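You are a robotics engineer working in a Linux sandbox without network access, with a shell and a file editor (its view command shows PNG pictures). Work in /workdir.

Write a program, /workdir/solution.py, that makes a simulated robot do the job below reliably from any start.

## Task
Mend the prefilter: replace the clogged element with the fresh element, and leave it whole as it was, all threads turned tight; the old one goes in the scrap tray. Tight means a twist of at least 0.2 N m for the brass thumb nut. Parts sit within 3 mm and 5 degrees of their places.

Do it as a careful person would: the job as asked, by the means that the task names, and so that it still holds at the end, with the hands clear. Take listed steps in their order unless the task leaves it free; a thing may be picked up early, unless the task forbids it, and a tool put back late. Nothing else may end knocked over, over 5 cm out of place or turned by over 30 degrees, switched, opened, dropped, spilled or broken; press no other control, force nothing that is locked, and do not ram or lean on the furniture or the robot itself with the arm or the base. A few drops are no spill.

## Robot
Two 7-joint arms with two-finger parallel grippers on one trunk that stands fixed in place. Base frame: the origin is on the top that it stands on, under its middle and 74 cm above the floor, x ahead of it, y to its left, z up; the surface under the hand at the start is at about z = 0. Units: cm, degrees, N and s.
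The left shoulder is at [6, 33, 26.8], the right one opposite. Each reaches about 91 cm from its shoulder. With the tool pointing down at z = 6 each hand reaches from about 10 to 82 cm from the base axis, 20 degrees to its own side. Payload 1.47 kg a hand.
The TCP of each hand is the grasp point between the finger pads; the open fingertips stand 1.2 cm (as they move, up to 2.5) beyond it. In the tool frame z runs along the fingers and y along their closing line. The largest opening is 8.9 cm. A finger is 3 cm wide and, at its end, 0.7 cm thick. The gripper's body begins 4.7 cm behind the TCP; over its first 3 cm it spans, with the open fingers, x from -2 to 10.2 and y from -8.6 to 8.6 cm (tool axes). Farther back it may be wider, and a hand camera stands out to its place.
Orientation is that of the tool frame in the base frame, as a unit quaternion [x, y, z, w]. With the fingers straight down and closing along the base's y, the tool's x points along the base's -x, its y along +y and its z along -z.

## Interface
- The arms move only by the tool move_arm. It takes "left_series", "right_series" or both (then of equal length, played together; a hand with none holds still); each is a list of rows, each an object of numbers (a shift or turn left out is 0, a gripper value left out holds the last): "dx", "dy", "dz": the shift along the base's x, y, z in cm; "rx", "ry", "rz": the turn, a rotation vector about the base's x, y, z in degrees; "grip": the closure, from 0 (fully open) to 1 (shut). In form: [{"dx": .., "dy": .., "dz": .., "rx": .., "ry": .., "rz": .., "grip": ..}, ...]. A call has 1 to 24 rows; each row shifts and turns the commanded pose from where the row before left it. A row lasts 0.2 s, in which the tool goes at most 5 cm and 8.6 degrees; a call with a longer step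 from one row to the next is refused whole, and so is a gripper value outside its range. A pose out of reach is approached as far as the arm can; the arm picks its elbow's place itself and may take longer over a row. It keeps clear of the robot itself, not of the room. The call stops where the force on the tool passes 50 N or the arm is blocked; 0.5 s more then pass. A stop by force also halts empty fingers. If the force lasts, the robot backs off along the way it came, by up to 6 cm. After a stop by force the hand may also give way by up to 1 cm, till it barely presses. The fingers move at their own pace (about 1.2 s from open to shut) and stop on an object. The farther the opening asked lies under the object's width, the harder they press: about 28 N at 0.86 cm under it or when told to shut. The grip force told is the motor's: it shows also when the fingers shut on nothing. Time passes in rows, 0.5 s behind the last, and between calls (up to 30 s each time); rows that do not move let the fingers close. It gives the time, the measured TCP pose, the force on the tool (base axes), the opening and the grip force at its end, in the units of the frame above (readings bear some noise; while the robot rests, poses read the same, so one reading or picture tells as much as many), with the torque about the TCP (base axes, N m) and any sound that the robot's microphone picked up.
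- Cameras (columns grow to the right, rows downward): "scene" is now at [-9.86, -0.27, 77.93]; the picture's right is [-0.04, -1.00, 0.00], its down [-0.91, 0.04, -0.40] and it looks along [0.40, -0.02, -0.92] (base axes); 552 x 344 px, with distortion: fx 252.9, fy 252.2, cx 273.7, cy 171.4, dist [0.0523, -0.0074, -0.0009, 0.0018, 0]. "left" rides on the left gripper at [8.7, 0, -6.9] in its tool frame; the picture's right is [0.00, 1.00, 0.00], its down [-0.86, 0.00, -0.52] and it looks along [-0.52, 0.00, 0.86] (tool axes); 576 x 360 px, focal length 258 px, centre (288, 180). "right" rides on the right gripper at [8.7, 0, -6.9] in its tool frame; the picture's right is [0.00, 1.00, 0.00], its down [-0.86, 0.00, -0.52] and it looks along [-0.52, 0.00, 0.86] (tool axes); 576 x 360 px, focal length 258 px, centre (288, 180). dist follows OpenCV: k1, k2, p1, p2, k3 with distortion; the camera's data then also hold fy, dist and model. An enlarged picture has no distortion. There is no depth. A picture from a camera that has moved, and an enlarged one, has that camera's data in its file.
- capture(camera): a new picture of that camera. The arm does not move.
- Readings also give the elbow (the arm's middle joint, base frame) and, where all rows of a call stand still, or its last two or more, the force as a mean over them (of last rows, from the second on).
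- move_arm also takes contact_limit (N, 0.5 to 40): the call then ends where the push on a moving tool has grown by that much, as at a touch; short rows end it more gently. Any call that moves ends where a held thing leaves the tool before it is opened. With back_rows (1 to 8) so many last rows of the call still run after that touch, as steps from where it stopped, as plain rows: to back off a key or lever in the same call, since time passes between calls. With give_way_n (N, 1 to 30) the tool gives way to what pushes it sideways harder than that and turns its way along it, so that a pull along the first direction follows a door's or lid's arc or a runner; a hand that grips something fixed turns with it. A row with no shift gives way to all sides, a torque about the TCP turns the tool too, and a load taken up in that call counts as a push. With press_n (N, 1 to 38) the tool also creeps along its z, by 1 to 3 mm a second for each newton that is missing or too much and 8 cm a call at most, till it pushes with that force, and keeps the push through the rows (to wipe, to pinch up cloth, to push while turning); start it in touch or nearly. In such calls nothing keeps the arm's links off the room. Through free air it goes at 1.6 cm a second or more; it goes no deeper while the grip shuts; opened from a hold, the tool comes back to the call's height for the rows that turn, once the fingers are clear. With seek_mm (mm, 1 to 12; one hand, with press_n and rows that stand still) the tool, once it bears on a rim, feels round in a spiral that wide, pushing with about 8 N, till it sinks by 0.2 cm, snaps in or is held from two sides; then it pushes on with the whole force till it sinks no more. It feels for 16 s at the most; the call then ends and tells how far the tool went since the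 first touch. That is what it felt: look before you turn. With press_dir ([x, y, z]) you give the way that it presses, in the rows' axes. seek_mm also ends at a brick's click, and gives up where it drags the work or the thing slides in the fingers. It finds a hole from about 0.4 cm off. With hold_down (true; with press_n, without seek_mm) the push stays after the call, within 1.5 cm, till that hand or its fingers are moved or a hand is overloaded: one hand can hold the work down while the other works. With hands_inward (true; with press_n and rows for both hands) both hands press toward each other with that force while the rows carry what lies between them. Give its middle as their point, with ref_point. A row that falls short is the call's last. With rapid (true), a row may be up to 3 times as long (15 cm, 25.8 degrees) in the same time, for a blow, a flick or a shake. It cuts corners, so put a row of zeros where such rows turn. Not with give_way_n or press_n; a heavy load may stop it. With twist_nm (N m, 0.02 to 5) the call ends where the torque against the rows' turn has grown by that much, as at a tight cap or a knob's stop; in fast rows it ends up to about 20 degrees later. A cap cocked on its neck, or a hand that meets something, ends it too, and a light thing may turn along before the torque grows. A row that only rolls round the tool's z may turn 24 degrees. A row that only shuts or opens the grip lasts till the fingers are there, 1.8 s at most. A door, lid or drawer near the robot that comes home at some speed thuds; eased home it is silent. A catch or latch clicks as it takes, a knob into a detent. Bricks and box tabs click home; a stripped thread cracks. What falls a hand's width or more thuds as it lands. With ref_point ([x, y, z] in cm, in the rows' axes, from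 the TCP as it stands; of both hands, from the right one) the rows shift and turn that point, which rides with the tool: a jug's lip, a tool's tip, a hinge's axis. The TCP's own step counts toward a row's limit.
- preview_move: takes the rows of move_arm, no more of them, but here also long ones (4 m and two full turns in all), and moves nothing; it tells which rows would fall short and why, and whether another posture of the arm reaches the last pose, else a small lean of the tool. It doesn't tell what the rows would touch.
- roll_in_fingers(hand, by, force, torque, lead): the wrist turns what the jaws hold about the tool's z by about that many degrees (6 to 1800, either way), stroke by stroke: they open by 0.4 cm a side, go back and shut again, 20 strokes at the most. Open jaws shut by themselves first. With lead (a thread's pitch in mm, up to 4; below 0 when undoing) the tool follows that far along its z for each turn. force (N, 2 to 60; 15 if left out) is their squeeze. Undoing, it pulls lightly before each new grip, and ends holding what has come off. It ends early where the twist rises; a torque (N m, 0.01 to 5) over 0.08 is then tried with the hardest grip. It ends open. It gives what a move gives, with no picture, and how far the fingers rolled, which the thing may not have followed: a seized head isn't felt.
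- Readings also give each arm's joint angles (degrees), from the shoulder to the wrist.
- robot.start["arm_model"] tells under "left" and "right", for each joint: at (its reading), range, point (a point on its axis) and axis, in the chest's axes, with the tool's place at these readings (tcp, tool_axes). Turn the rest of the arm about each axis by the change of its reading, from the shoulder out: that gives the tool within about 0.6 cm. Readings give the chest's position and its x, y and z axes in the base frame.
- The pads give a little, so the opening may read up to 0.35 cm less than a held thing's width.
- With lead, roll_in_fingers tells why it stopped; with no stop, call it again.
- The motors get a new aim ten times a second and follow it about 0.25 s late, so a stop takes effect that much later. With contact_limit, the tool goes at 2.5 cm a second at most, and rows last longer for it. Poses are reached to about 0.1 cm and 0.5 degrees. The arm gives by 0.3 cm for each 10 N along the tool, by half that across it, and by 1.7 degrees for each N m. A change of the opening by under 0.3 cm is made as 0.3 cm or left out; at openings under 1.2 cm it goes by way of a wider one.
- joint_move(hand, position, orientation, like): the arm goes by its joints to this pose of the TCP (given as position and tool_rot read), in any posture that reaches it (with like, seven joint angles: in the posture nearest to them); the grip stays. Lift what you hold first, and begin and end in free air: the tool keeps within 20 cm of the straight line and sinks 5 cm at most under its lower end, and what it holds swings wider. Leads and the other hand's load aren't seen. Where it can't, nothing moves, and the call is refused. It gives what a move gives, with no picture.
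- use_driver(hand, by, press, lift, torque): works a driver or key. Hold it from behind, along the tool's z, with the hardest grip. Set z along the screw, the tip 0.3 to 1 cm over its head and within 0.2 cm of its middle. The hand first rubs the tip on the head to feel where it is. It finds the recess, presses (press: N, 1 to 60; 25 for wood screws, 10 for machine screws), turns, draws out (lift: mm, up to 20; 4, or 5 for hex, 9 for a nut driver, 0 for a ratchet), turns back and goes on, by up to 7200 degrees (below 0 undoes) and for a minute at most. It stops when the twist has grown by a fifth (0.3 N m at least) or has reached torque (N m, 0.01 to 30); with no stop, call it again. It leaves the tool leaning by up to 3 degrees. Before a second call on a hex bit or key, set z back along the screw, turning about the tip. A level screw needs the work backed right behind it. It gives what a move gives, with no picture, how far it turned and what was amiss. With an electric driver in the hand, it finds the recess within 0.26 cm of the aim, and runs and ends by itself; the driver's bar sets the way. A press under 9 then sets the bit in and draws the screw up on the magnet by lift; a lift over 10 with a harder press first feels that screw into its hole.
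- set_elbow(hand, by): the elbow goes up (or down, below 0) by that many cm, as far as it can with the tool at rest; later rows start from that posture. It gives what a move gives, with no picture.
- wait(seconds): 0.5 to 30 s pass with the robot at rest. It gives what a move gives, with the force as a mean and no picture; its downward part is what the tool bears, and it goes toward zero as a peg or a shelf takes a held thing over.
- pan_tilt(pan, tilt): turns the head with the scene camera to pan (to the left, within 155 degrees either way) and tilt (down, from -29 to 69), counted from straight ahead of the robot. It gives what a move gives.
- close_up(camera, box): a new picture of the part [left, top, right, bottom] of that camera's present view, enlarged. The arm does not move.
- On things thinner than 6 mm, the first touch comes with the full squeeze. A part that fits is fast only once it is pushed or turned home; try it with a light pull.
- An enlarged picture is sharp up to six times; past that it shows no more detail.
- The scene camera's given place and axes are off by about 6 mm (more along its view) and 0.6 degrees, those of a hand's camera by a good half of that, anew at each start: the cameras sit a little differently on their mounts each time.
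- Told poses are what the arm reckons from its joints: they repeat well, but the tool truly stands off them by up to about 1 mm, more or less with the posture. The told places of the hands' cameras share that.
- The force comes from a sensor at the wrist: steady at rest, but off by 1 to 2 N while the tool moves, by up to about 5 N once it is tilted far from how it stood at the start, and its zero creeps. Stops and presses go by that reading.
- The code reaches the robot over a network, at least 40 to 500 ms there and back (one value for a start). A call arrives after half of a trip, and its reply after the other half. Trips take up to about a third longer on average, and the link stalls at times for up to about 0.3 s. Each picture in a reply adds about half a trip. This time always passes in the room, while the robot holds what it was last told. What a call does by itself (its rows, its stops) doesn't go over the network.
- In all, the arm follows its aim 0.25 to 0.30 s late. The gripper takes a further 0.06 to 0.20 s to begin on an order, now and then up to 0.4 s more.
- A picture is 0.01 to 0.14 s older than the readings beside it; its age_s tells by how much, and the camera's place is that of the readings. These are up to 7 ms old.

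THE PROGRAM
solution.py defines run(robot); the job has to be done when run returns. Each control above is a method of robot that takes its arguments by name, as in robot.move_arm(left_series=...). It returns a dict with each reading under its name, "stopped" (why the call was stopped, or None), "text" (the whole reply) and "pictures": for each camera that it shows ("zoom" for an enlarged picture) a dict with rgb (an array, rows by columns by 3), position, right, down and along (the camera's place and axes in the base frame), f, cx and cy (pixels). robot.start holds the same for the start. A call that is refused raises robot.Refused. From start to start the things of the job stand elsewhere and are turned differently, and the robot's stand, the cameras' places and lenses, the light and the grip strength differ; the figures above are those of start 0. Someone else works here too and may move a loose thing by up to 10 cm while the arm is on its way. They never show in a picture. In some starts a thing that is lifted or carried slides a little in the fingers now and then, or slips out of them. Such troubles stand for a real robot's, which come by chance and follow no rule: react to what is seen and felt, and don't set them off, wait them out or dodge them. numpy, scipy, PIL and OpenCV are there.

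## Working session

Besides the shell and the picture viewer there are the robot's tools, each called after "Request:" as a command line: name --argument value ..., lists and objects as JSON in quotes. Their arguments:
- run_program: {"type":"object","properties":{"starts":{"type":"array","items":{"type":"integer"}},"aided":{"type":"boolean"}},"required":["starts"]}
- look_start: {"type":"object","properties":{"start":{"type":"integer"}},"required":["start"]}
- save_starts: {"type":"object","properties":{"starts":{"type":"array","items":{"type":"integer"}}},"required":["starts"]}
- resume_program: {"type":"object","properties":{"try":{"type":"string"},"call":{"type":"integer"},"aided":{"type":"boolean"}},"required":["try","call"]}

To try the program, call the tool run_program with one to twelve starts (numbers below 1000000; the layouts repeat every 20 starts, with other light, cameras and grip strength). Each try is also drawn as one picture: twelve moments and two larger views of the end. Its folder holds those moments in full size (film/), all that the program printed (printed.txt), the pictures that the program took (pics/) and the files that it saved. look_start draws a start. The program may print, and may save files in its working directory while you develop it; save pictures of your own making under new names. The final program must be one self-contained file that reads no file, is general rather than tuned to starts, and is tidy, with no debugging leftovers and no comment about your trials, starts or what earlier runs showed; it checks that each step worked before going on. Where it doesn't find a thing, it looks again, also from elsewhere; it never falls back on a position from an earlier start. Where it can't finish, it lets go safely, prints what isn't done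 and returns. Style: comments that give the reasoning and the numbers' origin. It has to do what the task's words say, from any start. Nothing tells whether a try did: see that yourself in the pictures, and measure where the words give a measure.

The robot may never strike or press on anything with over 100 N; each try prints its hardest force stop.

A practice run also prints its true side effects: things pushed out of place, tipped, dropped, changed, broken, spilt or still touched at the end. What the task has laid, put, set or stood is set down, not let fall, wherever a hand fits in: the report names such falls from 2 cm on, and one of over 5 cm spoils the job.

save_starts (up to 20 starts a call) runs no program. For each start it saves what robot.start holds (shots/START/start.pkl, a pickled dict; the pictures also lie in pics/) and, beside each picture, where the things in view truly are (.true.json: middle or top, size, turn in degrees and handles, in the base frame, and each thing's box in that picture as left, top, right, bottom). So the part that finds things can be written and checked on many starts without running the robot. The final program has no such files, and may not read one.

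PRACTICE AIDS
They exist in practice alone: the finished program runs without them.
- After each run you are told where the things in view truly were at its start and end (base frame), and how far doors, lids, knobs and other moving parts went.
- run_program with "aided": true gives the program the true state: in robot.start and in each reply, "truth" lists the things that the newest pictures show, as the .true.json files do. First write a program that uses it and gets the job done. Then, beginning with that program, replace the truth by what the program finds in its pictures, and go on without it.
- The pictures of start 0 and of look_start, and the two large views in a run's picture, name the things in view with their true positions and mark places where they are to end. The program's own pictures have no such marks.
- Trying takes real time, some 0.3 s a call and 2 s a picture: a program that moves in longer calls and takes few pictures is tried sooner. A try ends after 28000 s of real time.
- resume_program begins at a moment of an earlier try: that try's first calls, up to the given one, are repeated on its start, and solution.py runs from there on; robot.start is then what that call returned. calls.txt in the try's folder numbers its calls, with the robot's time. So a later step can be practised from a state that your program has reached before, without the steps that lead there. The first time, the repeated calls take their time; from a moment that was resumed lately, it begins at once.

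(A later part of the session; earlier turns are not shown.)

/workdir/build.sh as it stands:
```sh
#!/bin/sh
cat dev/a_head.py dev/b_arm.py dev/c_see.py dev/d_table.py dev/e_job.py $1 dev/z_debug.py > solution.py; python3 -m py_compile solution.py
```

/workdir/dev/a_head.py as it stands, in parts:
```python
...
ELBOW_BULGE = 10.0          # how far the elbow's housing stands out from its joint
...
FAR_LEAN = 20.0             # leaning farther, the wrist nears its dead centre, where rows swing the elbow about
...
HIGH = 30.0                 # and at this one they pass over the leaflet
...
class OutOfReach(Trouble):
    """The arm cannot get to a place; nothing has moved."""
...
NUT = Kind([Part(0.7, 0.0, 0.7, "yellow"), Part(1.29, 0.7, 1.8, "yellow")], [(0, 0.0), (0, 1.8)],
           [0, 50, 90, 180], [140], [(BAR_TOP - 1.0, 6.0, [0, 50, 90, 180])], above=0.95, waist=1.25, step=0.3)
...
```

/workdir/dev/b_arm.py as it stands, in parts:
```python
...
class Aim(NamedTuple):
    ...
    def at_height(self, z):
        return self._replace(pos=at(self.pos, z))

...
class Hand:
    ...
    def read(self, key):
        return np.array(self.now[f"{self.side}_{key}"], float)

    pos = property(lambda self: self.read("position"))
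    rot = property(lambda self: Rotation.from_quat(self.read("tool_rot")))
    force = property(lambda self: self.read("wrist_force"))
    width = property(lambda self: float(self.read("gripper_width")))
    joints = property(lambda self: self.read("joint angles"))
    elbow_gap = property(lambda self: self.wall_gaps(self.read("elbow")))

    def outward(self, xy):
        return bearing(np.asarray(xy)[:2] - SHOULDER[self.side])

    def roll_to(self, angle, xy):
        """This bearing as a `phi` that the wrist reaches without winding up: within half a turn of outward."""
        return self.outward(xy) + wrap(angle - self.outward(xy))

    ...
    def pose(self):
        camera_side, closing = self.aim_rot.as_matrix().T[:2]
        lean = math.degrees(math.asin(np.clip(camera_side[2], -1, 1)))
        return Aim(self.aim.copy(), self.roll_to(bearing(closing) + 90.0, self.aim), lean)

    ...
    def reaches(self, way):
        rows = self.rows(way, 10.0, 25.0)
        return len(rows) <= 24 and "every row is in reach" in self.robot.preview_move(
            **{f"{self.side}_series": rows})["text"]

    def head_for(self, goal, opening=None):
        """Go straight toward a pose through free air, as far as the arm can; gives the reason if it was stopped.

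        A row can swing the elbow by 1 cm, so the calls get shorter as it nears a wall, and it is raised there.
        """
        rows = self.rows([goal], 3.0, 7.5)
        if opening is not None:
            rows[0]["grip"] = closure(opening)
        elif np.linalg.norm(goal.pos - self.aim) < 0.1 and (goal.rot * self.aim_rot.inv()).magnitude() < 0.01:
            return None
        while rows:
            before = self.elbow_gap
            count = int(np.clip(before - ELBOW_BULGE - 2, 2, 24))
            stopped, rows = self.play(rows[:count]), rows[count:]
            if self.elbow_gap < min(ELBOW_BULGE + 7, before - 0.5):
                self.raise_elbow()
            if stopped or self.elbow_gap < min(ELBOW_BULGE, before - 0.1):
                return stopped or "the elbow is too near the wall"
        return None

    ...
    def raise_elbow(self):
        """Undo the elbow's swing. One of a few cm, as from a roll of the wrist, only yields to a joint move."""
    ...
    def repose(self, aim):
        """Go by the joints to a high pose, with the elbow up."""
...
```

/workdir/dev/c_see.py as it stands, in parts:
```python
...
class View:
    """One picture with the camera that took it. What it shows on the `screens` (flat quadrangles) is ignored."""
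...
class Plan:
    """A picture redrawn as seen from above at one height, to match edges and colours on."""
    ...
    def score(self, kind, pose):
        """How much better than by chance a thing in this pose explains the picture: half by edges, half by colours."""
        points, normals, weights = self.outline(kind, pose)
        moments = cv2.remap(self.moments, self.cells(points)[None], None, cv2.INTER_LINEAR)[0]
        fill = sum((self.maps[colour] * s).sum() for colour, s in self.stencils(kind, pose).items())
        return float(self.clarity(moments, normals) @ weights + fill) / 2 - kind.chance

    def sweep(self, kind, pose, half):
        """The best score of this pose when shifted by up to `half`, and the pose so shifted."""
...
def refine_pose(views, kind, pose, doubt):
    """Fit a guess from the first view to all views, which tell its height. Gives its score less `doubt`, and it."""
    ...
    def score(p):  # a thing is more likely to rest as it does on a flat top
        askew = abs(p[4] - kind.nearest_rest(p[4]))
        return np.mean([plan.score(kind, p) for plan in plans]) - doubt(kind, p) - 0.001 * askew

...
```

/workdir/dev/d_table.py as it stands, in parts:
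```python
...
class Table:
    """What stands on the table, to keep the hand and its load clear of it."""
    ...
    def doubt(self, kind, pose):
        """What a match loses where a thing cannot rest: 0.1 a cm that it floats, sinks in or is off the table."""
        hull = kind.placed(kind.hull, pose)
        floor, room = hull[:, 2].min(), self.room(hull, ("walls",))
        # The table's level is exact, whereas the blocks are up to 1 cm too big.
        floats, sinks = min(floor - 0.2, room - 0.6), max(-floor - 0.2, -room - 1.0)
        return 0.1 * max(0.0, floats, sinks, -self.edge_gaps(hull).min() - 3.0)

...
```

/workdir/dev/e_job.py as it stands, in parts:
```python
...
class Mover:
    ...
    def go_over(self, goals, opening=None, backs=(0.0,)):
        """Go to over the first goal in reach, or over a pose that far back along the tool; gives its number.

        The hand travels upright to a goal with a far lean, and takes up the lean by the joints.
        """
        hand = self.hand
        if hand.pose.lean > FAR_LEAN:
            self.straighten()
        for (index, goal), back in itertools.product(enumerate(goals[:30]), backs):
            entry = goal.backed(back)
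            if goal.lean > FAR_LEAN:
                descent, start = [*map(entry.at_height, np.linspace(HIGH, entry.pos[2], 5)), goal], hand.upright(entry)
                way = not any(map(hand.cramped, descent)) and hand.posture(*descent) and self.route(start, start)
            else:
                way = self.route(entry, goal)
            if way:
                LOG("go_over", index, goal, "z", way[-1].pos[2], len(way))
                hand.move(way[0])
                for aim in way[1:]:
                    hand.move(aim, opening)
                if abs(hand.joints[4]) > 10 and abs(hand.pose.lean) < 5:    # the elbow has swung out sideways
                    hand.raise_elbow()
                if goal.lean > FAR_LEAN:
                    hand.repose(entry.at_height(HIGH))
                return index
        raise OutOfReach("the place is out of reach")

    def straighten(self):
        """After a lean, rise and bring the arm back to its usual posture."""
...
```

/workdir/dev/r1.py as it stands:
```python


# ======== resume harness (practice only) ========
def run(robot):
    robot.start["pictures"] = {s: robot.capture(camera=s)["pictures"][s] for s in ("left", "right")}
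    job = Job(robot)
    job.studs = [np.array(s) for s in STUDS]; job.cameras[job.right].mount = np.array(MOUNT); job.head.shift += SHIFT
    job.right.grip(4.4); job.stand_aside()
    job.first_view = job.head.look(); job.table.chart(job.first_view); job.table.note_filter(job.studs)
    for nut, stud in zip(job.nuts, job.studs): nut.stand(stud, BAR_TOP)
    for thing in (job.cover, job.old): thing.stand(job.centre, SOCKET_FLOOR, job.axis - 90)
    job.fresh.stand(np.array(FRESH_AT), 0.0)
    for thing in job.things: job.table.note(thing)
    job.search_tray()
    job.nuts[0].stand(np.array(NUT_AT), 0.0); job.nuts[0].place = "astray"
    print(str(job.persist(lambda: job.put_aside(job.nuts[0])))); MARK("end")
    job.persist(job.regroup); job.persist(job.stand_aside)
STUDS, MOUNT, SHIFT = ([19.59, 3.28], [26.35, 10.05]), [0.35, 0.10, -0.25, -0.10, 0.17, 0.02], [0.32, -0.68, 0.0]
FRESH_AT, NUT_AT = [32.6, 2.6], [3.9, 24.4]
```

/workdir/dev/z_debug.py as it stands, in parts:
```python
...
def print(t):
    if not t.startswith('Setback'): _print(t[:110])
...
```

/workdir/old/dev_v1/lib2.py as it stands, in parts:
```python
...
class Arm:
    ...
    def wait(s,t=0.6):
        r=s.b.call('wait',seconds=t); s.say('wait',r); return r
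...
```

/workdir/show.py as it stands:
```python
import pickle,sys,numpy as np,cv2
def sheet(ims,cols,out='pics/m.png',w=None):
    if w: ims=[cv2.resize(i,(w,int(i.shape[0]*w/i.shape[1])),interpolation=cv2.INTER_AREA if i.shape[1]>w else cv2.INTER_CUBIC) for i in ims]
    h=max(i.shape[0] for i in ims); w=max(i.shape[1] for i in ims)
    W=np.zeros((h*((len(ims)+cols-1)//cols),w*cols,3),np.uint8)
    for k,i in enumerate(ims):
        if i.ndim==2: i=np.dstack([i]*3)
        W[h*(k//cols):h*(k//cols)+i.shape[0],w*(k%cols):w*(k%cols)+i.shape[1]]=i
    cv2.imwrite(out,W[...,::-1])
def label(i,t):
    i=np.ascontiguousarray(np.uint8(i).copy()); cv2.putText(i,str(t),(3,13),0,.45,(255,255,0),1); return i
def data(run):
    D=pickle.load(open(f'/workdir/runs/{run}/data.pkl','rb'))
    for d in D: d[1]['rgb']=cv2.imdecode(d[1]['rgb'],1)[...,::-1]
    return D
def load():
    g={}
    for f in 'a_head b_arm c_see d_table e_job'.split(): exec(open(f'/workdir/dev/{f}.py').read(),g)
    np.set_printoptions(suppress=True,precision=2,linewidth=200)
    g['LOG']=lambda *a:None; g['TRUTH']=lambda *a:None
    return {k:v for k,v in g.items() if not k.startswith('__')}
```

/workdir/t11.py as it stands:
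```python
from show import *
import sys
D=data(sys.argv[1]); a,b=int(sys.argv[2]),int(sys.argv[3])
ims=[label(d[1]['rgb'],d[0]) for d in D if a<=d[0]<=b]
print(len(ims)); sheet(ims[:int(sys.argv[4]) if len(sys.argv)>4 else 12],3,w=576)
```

```bash
cd /workdir && d=runs/053_start216; awk '$1>=56 && $1<=84' $d/log.txt | grep -v "guesses" | cut -c1-250; sed -n '/^ *16[3-9] /,/^ *173 /p' $d/log.txt | cut -c1-250 | head -12; sed -n '162,175p' $d/calls.txt | tr '\n' ';'; ls $d/film
```

```text
  56  224.7    ? preview right hand would fall short: row 3, 4, 5, 6, 7, 8, 9, 10, 11, 12 (row 3: the arm would meet the other arm; short by 0.0 cm and 7.0 degrees; another posture of the arm reaches the last pose)
  57  224.7    ? preview right hand would fall short: row 3, 4, 5, 6, 7, 8, 9, 10, 11, 12 (row 3: the arm would meet the other arm; short by 6.7 cm and 0.0 degrees; another posture of the arm reaches the last pose)
  58  224.7 go_over 0 ([-8.28 22.72 17.30] 187.00 0.00) z 17.30 3
  62  233.3 examine first nut right 0.10 [3.56 24.26 1.61 185.46 90.00 0.00] (TRUE (3.70 24.50 1.30) 83.00 90) ((0.10 90) (0.07 47) (0.06 53) (0.03 50) (0.02 50) (0.01 11) (0.01 140))
  62  233.3   grips ((15.09 108 -25 0) (17.95 -87 45 0) (18.09 48 45 0) (18.80 -57 45 0))
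  63  233.3    ? preview right hand would fall short: row 4, 5 (row 4: the arm would meet the robot's body; short by 9.1 cm and 0.0 degrees; no clear posture reaches the last pose from here)
  64  233.3    ? preview right hand would fall short: row 2, 3, 4, 5, 6 (row 2: the arm would meet the robot's body; short by 0.0 cm and 13.0 degrees; no clear posture reaches the last pose from here)
  65  233.3    ? preview right hand would fall short: row 4, 5, 6 (row 4: the arm would meet the robot's body; short by 0.0 cm and 7.0 degrees; no clear posture reaches the last pose from here)
  66  233.3    ? preview right hand would fall short: row 12, 13, 14, 15 (row 12: the arm would meet the other arm; short by 2.7 cm and 11.0 degrees; no clear posture reaches the last pose from here)
  67  233.3    ? preview right hand would fall short: row 2, 3, 4, 5, 6 (row 2: the arm would meet the robot's body; short by 1.9 cm and 11.0 degrees; no clear posture reaches the last pose from here)
  68  233.3    ? preview right hand would fall short: row 2, 3, 4, 5, 6, 7 (row 2: the arm would meet the robot's body; short by 0.0 cm and 13.0 degrees; no clear posture reaches the last pose from here)
  69  233.3    ? preview right hand would fall short: row 4, 5, 6, 7 (row 4: the arm would meet the robot's body; short by 0.0 cm and 14.0 degrees; no clear posture reaches the last pose from here)
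  70  233.3    ? preview right hand would fall short: row 13, 14, 15, 16 (row 13: the arm would meet the robot's body; short by 3.9 cm and 16.0 degrees; no clear posture reaches the last pose from here)
  71  233.3    ? preview right hand would fall short: row 3, 4, 5, 6, 7, 8, 9, 10, 11, 12 (row 3: the arm would meet the other arm; short by 2.6 cm and 13.0 degrees; another posture of the arm reaches the last pose)
  72  233.3 go_over 1 ([1.51 24.07 2.99] 5.46 45) z 30.00 3
  76  244.9 TROUBLE it found no way there; nothing moved
  80  250.5    ! elbow     gap 9.65
  80  250.5    ! move_arm the right forearm leant on something, up to 45 N | stopped in row 7 (right hand): the arm was blocked (forearm on something outside); the commanded pose is now the measured one
  82  255.7 repose ([30.00 -14.00 42.00] 38.37 0.00) [38.00 -30.00 0.00 113.00 0.00 97.00 0.00] [37.00 -30.00 1.00 113.00 0.00 97.00 -1.00] [-2.00 -39.00 55.00]
  83  255.7 go_over 0 ([5.54 15.95 17.30] 34.00 0.00) z 17.30 2
 163  376.3 go_over 0 ([3.96 23.43 5.37] 135.00 45) z 30.00 2
 165  381.3 repose ([3.96 23.43 30.00] 135.00 45) [82.00 -1.00 -0.00 118.00 53.00 45.00 -86.00] [64.00 -1.00 19.00 118.00 53.00 45.00 -86.00] [7.00 -28.00 56.00]
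 166  382.4    ! move_arm right hand out of reach, approached as far as the arm can: row 1 (row 1: the arm would meet the other arm; short by 0.9 cm and 0.0
 172  411.0 drag [3.56 24.20] [-0.26 -0.97 0.00] ([3.96 23.43 5.37] 135.00 45) [-0.03 0.03 23.57] [-0.40 -0.50 0.00] (17.94 18.22 18.87 19.39 20.21)
 175  417.0 repose ([28.00 6.00 30.00] 103.50 0.00) [61.00 -6.00 0.00 112.00 0.00 74.00 -43.00] [58.00 -6.00 3.00 112.00 0.00 74.00 -43.00] [7.00 -31.00 56.00]
 176  417.0 go_over 0 ([1.61 15.47 17.30] 194.00 0.00) z 17.30 2
 180  421.1    ? preview right hand would fall short: row 5, 6, 7, 8, 9, 10, 11 (row 5: the arm would meet the other arm; short by 1.4 cm and 22.0 degrees; another posture of the arm reaches the last pose)
 181  421.1    ? preview right hand would fall short: row 6, 7, 8, 9, 10, 11, 12, 13 (row 6: the arm would meet the other arm; short by 0.0 cm and 26.0 degrees; another posture of the arm reaches the last pose)
 182  421.1 go_over 0 ([14.66 14.98 17.30] -6.00 0.00) z 17.30 3
 186  430.4   guesses first nut [3.56 24.20] 2.31 ((0.15 [3.80 24.00 1.30 165.00 90.00]) (0.12 [4.00 24.40 0.90 0.00 180.00]) (0.12 [3.60 24.10 0.90 0.00 0.00]))
 186  430.4   guesses first nut [3.56 24.20] 2.31 ((0.20 [3.70 24.80 1.30 180.00 90.00]) (0.20 [3.10 24.90 1.30 345.00 90.00]) (0.19 [3.20 25.00 1.10 330.00 50.00]))
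 186  430.4 examine first nut right 0.06 [3.88 24.68 1.54 169.07 90.00 0.00] (TRUE (3.70 24.50 1.30) 83.00 90) ((0.06 90) (0.04 55) (0.03 90) (0.03 0) (0.02 45) (0.02 180) (0.01 50))
162 236.8 s preview_move;163 240.9 s move_arm;164 243.6 s move_arm;165 244.9 s move_arm;166 246.3 s move_arm;167 246.5 s preview_move;168 247.6 s move_arm;169 250.5 s move_arm;170 251.8 s set_elbow;171 255.7 s joint_move;172 256.0 s preview_move;173 258.9 s move_arm;174 261.4 s move_arm;175 261.6 s close_up;00_184s.png
01_225s.png
02_281s.png
03_333s.png
04_415s.png
05_490s.png
06_639s.png
07_784s.png
08_936s.png
09_1103s.png
10_1301s.png
11_1536s.png
```

```bash
cd /workdir && python3 - <<'E'
p='dev/b_arm.py'; s=open(p).read()
old='''        A row can swing the elbow by 1 cm, so the calls get shorter as it nears a wall, and it is raised there.
'''
new='''        A row can move the elbow by 1 cm, or by 3 once it has swung out sideways, so the calls get shorter as
        it nears a wall, and it is raised there.
'''
assert old in s; s=s.replace(old,new)
old='''            count = int(np.clip(before - ELBOW_BULGE - 2, 2, 24))
'''
new='''            count = int(np.clip((before - ELBOW_BULGE - 2) / (3 if self.swung else 1), 2, 24))
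'''
assert old in s; s=s.replace(old,new)
old='''    elbow_gap = property('''
s=s.replace(old,'''    swung = property(lambda self: abs(self.joints[4]) > 10)     # under an upright elbow the forearm needs no roll
'''+old)
open(p,'w').write(s)

p='dev/e_job.py'; s=open(p).read()
old='''                if abs(hand.joints[4]) > 10 and abs(hand.pose.lean) < 5:    # the elbow has swung out sideways
                    hand.raise_elbow()
                if goal.lean > FAR_LEAN:
                    hand.repose(entry.at_height(HIGH))
                return index
        raise OutOfReach("the place is out of reach")
'''
new='''                if hand.swung and abs(hand.pose.lean) < 5:
                    hand.raise_elbow()
                if goal.lean <= FAR_LEAN or self.lean_over(entry, goal):
                    return index
        raise OutOfReach("the place is out of reach")

    def lean_over(self, entry, goal):
        """Take up a far lean, and keep it if the way down is in reach: only now can that be previewed."""
        try:
            self.hand.repose(entry.at_height(HIGH))
        except self.robot.Refused:
            return False
        if self.hand.reaches([entry, goal]):
            return True
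        self.straighten()
        return False
'''
assert old in s; s=s.replace(old,new)
open(p,'w').write(s)
p='dev/r1.py'; s=open(p).read()
s=s.replace('    robot.start["pictures"] =','    robot.start.update(robot.wait(seconds=1))\n    robot.start["pictures"] =')
open(p,'w').write(s)
E
./build.sh dev/r1.py
```

```text
(no output)
```

Request:
resume_program --try "051_start216" --call 91 --aided true

```text
start 216: the program ran to its end; ended at 916 s after 743 calls; force stops 0; side effects: none; picture: runs/054_start216/film.png
truly, at the start (base frame, cm): fresh element middle [32.7, 2.3, 2.5], turned -5.0 degrees; filter cover middle [23.0, 6.7, 7.7], turned -135.0 degrees; brass thumb nut middle [26.4, 10.1, 12.3], turned -135.0 degrees; brass thumb nut middle [19.6, 3.3, 12.3], turned -135.0 degrees; clogged element middle [23.0, 6.7, 6.5], turned -135.0 degrees; scrap top [12.7, -6.8, 0.4], turned -43.0 degrees; leaflet middle [57.1, 4.5, 13.3], turned -139.0 degrees; scrap tray middle [12.7, -6.8, 1.1], turned -43.0 degrees
truly, at the end (base frame, cm): fresh element middle [32.7, 2.3, 2.5], turned -5.0 degrees; filter cover middle [23.0, 6.7, 7.7], turned -135.0 degrees; brass thumb nut middle [26.4, 10.1, 12.3], turned -135.0 degrees; brass thumb nut middle [41.6, 17.2, 1.3], turned 54.0 degrees; clogged element middle [23.0, 6.7, 6.5], turned -135.0 degrees; scrap top [11.6, -7.3, 0.4], turned -34.0 degrees
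True
```

```bash
cd /workdir && d=$(ls -d runs/* | tail -1); echo $d; grep -v "guesses\|? preview\|repose\| z 26.00\| z 17.30" $d/log.txt | cut -c1-220 | head -60
```

```text
runs/054_start216
   5  187.9 leaflet [57.10 4.90 -138.90]
   6  187.9 tray ([11.62 -7.18] 146.31)
  22  208.8 examine first nut right 0.09 [3.62 24.17 1.62 180.00 90.00 0.00] (TRUE (3.70 24.50 1.30) 83.00 90) ((0.09 90) (0.08 45) (0.07 50) (0.07 0) (0.01 55) (0.00 50) (-0.03 50))
  92  315.1   grips ((12.22 118 -25 0) (15.52 103 -25 0) (16.90 118 -25 0) (17.46 -47 45 0))
 111  315.1 go_over 3 ([2.07 22.96 2.99] 45.00 45) z 30.00 2
 114  320.9 go_over 3 ([2.07 22.96 2.99] 45.00 45) z 30.00 2
 117  322.2 go_over 4 ([4.48 22.96 2.99] 135.00 45) z 30.00 2
 124  331.8 go_over 4 ([4.48 22.96 2.99] 135.00 45) z 30.00 2
 130  337.9 go_over 5 ([1.57 24.17 2.99] -0.00 45) z 30.00 2
 134  343.5 go_over 5 ([1.57 24.17 2.99] -0.00 45) z 30.00 2
 137  344.8 go_over 6 ([1.63 23.73 2.99] 15.00 45) z 30.00 2
 140  346.6 go_over 6 ([1.63 23.73 2.99] 15.00 45) z 30.00 2
 143  347.9 go_over 7 ([1.80 23.32 2.99] 30.00 45) z 30.00 2
 149  354.7 go_over 7 ([1.80 23.32 2.99] 30.00 45) z 30.00 2
 158  355.8 go_over 9 ([4.63 22.81 3.05] 135.00 25) z 30.00 2
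 165  368.1 go_over 9 ([4.63 22.81 3.05] 135.00 25) z 30.00 2
 171  373.9 go_over 10 ([3.48 23.96 2.99] 135.00 45) z 30.00 2
 177  380.1 go_over 10 ([3.48 23.96 2.99] 135.00 45) z 30.00 2
 183  386.1 go_over 11 ([4.75 23.32 2.99] 150.00 45) z 30.00 2
 189  392.4 go_over 11 ([4.75 23.32 2.99] 150.00 45) z 30.00 2
 195  398.2 go_over 12 ([2.99 24.09 2.99] 15.00 45) z 30.00 2
 199  403.8 go_over 12 ([2.99 24.09 2.99] 15.00 45) z 30.00 2
 202  405.1 go_over 13 ([2.48 23.96 3.05] 15.00 25) z 30.00 2
 205  406.4 go_over 13 ([2.48 23.96 3.05] 15.00 25) z 30.00 2
 215  412.5 go_over 15 ([3.85 23.59 3.05] 135.00 25) z 30.00 2
 219  418.4 go_over 15 ([3.85 23.59 3.05] 135.00 25) z 30.00 2
 225  425.9 go_over 16 ([1.41 23.67 3.05] 15.00 25) z 30.00 2
 232  436.9 go_over 16 ([1.41 23.67 3.05] 15.00 25) z 30.00 2
 246  443.0 go_over 19 ([1.34 24.17 3.05] -0.00 25) z 30.00 2
 249  445.8 go_over 19 ([1.34 24.17 3.05] -0.00 25) z 30.00 2
 252  447.0 go_over 20 ([2.83 22.52 2.99] 75.00 45) z 30.00 2
 259  456.0 go_over 20 ([2.83 22.52 2.99] 75.00 45) z 30.00 2
 265  462.1 go_over 21 ([3.02 24.02 2.99] 30.00 45) z 30.00 2
 271  469.3 go_over 21 ([3.02 24.02 2.99] 30.00 45) z 30.00 2
 274  470.4 go_over 22 ([3.07 23.96 2.99] 45.00 45) z 30.00 2
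 277  472.1 go_over 22 ([3.07 23.96 2.99] 45.00 45) z 30.00 2
 280  473.4 go_over 23 ([2.98 24.17 2.99] -0.00 45) z 30.00 2
 283  475.6 go_over 23 ([2.98 24.17 2.99] -0.00 45) z 30.00 2
 286  476.9 go_over 25 ([4.94 23.21 3.05] 150.00 25) z 30.00 2
 291  483.8 go_over 25 ([4.94 23.21 3.05] 150.00 25) z 30.00 2
 297  490.6 go_over 26 ([3.54 24.24 3.05] 15.00 25) z 30.00 2
 301  496.2 go_over 26 ([3.54 24.24 3.05] 15.00 25) z 30.00 2
 309  497.4 go_over 28 ([2.42 22.69 2.99] 60.00 45) z 30.00 2
 312  500.8 go_over 28 ([2.42 22.69 2.99] 60.00 45) z 30.00 2
 320  502.0 TROUBLE the place is out of reach
 333  517.1 examine first nut right 0.13 [3.60 24.20 1.61 180.00 92.55 0.00] (TRUE (3.70 24.50 1.30) 83.00 90) ((0.12 90) (0.09 42) (0.08 58) (0.07 0) (0.06 0) (0.03 50) (0.01 50))
 333  517.1   grips ((13.29 118 -25 0) (16.56 103 -25 0) (17.56 -47 45 0) (17.98 118 -25 0))
 352  517.1 go_over 2 ([2.05 23.00 2.99] 45.00 45) z 30.00 3
 357  529.0 go_over 2 ([2.05 23.00 2.99] 45.00 45) z 30.00 2
 366  530.2 go_over 4 ([4.45 23.00 2.99] 135.00 45) z 30.00 2
 373  540.8 go_over 4 ([4.45 23.00 2.99] 135.00 45) z 30.00 2
 379  546.8 go_over 5 ([1.55 24.20 2.99] -0.00 45) z 30.00 2
 383  552.4 go_over 5 ([1.55 24.20 2.99] -0.00 45) z 30.00 2
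 386  553.6 go_over 6 ([1.61 23.76 2.99] 15.00 45) z 30.00 2
 389  555.3 go_over 6 ([1.61 23.76 2.99] 15.00 45) z 30.00 2
 392  556.5 go_over 7 ([1.78 23.35 2.99] 30.00 45) z 30.00 2
 398  564.9 go_over 7 ([1.78 23.35 2.99] 30.00 45) z 30.00 2
 401  566.0 go_over 8 ([4.61 22.84 3.05] 135.00 25) z 30.00 2
 408  575.7 go_over 8 ([4.61 22.84 3.05] 135.00 25) z 30.00 2
 414  583.2 go_over 9 ([3.45 24.00 2.99] 135.00 45) z 30.00 2
```

```bash
cd /workdir && d=runs/054_start216; grep -v "guesses\|? preview\|repose\| z 26.00\| z 17.30\|go_over" $d/log.txt | cut -c1-220 | tail -14; grep go_over $d/log.txt | tail -5;  grep "? preview" $d/log.txt | awk '$1>=117 && $1<=200' | cut -c20-170 | head -12; python3 t11.py 054_start216 8 23
```

```text
   5  187.9 leaflet [57.10 4.90 -138.90]
   6  187.9 tray ([11.62 -7.18] 146.31)
  22  208.8 examine first nut right 0.09 [3.62 24.17 1.62 180.00 90.00 0.00] (TRUE (3.70 24.50 1.30) 83.00 90) ((0.09 90) (0.08 45) (0.07 50) (0.07 0) (0.01 55) (0.00 50) (-0.03 50))
  92  315.1   grips ((12.22 118 -25 0) (15.52 103 -25 0) (16.90 118 -25 0) (17.46 -47 45 0))
 320  502.0 TROUBLE the place is out of reach
 333  517.1 examine first nut right 0.13 [3.60 24.20 1.61 180.00 92.55 0.00] (TRUE (3.70 24.50 1.30) 83.00 90) ((0.12 90) (0.09 42) (0.08 58) (0.07 0) (0.06 0) (0.03 50) (0.01 50))
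 333  517.1   grips ((13.29 118 -25 0) (16.56 103 -25 0) (17.56 -47 45 0) (17.98 118 -25 0))
 572  713.0 TROUBLE the place is out of reach
 590  735.0 examine first nut right 0.11 [3.61 24.20 1.62 182.19 90.00 0.00] (TRUE (3.70 24.50 1.30) 83.00 90) ((0.11 90) (0.09 50) (0.07 55) (0.07 3) (0.07 0) (0.03 175) (0.02 50))
 706  832.0   grips ((15.94 0 45 0) (16.95 105 -25 0) (17.15 -45 45 0) (17.81 -90 45 0))
 714  855.7 grip first nut 1.79 [0.40 0.40 0.50] False 0 [109.00 36.00 -20.00 138.00 -12.00 -39.00 18.00]
 717  865.3    ! move_arm right hand out of reach, approached as far as the arm can: row 5 (row 5: the arm would meet the other arm; short by 0.9 cm and 0.0
 733  898.0 put_down first nut right [41.50 16.50 1.29] 0.03 -0.34 45 [58.00 37.00 -4.00 131.00 -2.00 -33.00 4.00] 2.98
 738  909.4 DONE end
 676  807.9 go_over 22 ([3.85 23.91 5.43] 0.00 25) z 30.00 2
 679  811.0 go_over 23 ([3.25 24.07 5.43] 150.00 25) z 30.00 2
 690  823.0 go_over 26 ([3.86 23.33 5.37] 120.00 45) z 30.00 2
 707  832.0 go_over 0 ([3.32 22.48 2.99] 92.19 45) z 30.00 2
 728  878.5 go_over 0 ([40.22 15.32 2.99] 54.35 45) z 30.00 2
eview right hand would fall short: row 4 (row 4: the arm would meet the robot's body; short by 1.5 cm and 0.0 degrees; no clear posture reaches the las
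eview right hand would fall short: row 4 (row 4: the arm would meet the robot's body; short by 1.5 cm and 0.0 degrees; no clear posture reaches the las
eview right hand would fall short: row 4 (row 4: the arm would meet the robot's body; short by 2.7 cm and 0.0 degrees; no clear posture reaches the las
eview right hand would fall short: row 6, 7, 8, 9, 10, 11, 12 (row 6: the arm would meet the other arm; short by 0.4 cm and 2.0 degrees; no clear postu
eview right hand would fall short: row 4, 5, 6, 7, 8, 9, 10, 11, 12, 13, 14, 15, 16 (row 4: the arm would meet the other arm; short by 0.4 cm and 0.0 d
eview right hand would fall short: row 9, 10, 11, 12 (row 9: the arm would meet the other arm; short by 2.4 cm and 10.0 degrees; no clear posture reach
eview right hand would fall short: row 6, 7, 8, 9, 10, 11, 12, 13 (row 6: the arm would meet the other arm; short by 0.8 cm and 5.0 degrees; no clear p
eview right hand would fall short: row 4, 5, 6, 7, 8, 9, 10, 11, 12, 13, 14, 15, 16, 17 (row 4: the arm would meet the other arm; short by 1.0 cm and 0
eview right hand would fall short: row 12, 13 (row 12: the arm would meet the robot's body; short by 2.5 cm and 0.0 degrees; no clear posture reaches t
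eview right hand would fall short: row 2, 3, 4 (row 2: the arm would meet the other arm; short by 4.1 cm and 0.0 degrees; no clear posture reaches the 
eview right hand would fall short: row 4 (row 4: the arm would meet the robot's body; short by 3.0 cm and 0.0 degrees; no clear posture reaches the las
eview right hand would fall short: row 1, 2, 3, 4 (row 1: the arm would meet the other arm; short by 6.0 cm and 0.0 degrees; no clear posture reaches t
2
```

View /workdir/pics/m.png

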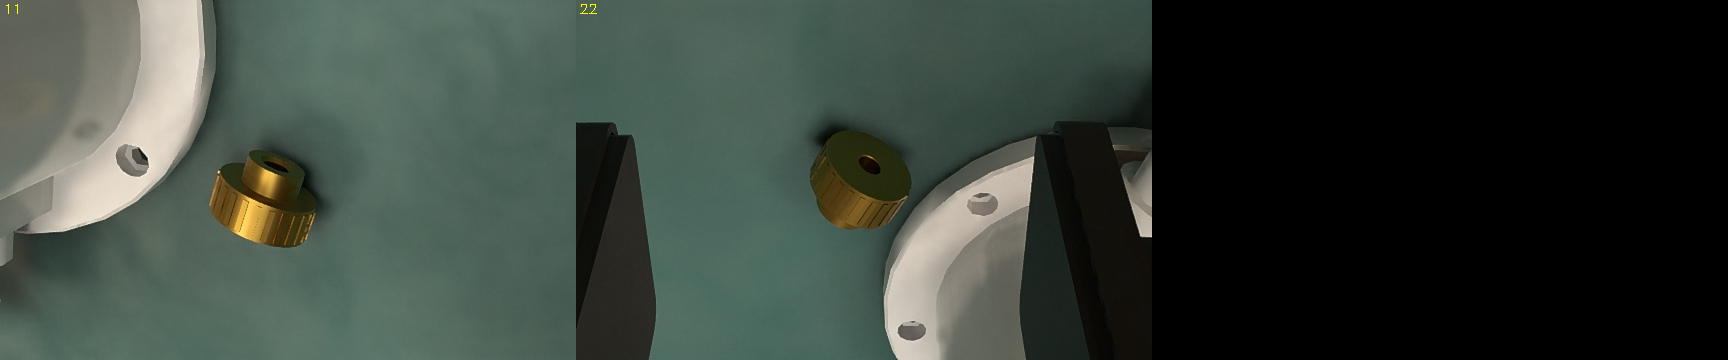

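```bash
cd /workdir && python3 - <<'E'
import numpy as np
from show import data, load
g=load(); globals().update(g)
for run,calls in (('054_start216',(11,22)),('051_start216',(475,483))):
    D=data(run); V=[View(d[1],[]) for d in D if d[0] in calls]
    true=np.array([3.7,24.5,1.29,173,90,0.])
    for v in V:
        p=Plan(v,true,1.29,4.5,0.1); print(run,v.origin,round(p.score(NUT,true),2),p.sweep(NUT,true,1.0))
    print(refine_pose(V,NUT,true,lambda k,p:0), refine_pose(V,NUT,true,Table().doubt), Table().doubt(NUT,true))
E
```

```text
054_start216 [12.29 18.94 24.57] -0.08 (0.20505404472351074, array([  3.5 ,  24.8 ,   1.29, 173.  ,  90.  ,   0.  ]))
054_start216 [-15.81  17.04  24.59] -0.1 (0.25388121604919434, array([  3.9 ,  24.1 ,   1.29, 173.  ,  90.  ,   0.  ]))
(np.float64(0.04017417164875131), array([  3.52,  24.72,   1.47, 173.  ,  90.  ,   0.  ])) (np.float64(0.023833282184246397), array([  3.52,  24.72,   1.47, 173.  ,  90.  ,   0.  ])) 0.0
051_start216 [23.87 14.49 24.55] 0.09 (0.09126096963882446, array([  3.7 ,  24.5 ,   1.29, 173.  ,  90.  ,   0.  ]))
051_start216 [-16.79  19.31  24.53] 0.28 (0.2784545421600342, array([  3.7 ,  24.5 ,   1.29, 173.  ,  90.  ,   0.  ]))
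(np.float64(0.19272354599073493), array([  3.7 ,  24.5 ,   1.29, 178.46,  90.  ,   0.  ])) (np.float64(0.19272354599073493), array([  3.7 ,  24.5 ,   1.29, 178.46,  90.  ,   0.  ])) 0.0
```

```bash
cd /workdir && ls && wc -l dev/*.py && cat build.sh && cat final.py
```

```text
__pycache__
build.sh
cs.py
dev
ds.pkl
ds.py
e1.py
e2.py
ed.py
ev.pkl
ev.py
ev2.py
final.py
fl.sh
lg.sh
mont.py
off.py
old
ortho.py
pics
runs
shots
show.py
sm.py
solution.py
start0
t1.py
t10.py
t11.py
t12.py
t13.py
t14.py
t15.py
t16.py
t17.py
t18.py
t19.py
t2.py
t20.py
t21.py
t22.py
t23.py
t24.py
t25.py
t26.py
t3.py
t4.py
t5.py
t6.py
t7.py
t8.py
t9.py
tab.py
unused.py
   194 dev/a_head.py
   239 dev/b_arm.py
   370 dev/c_see.py
   145 dev/d_table.py
   883 dev/e_job.py
    24 dev/inj.py
    24 dev/inj2.py
    38 dev/inj3.py
    16 dev/p1.py
    64 dev/p2.py
    21 dev/p3.py
    18 dev/p4.py
    14 dev/p5.py
    13 dev/p6.py
    17 dev/p7.py
    31 dev/p8.py
    29 dev/p9.py
    20 dev/r1.py
    63 dev/z_debug.py
  2223 total
#!/bin/sh
cat dev/a_head.py dev/b_arm.py dev/c_see.py dev/d_table.py dev/e_job.py $1 dev/z_debug.py > solution.py; python3 -m py_compile solution.py
import re, subprocess
src = "".join(open(f"dev/{n}.py").read() for n in ("a_head", "b_arm", "c_see", "d_table", "e_job"))
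lines = [l for l in src.split("\n") if not re.match(r"\s*(LOG|MARK)\(", l)]
text = "\n".join(lines)
text = re.sub(r"\n{4,}", "\n\n\n", text)
text = re.sub(r"\n+(# -{20,} )", r"\n\n\n\1", text).replace("import Rotation\n\n\n#", "import Rotation\n\n#")
assert "LOG" not in text.replace("CLOGGED", "") and "TRUTH" not in text and "MARK" not in text
open("solution.py", "w").write(text.rstrip("\n") + "\n")
subprocess.run(["python3", "-m", "py_compile", "solution.py"], check=True)
```

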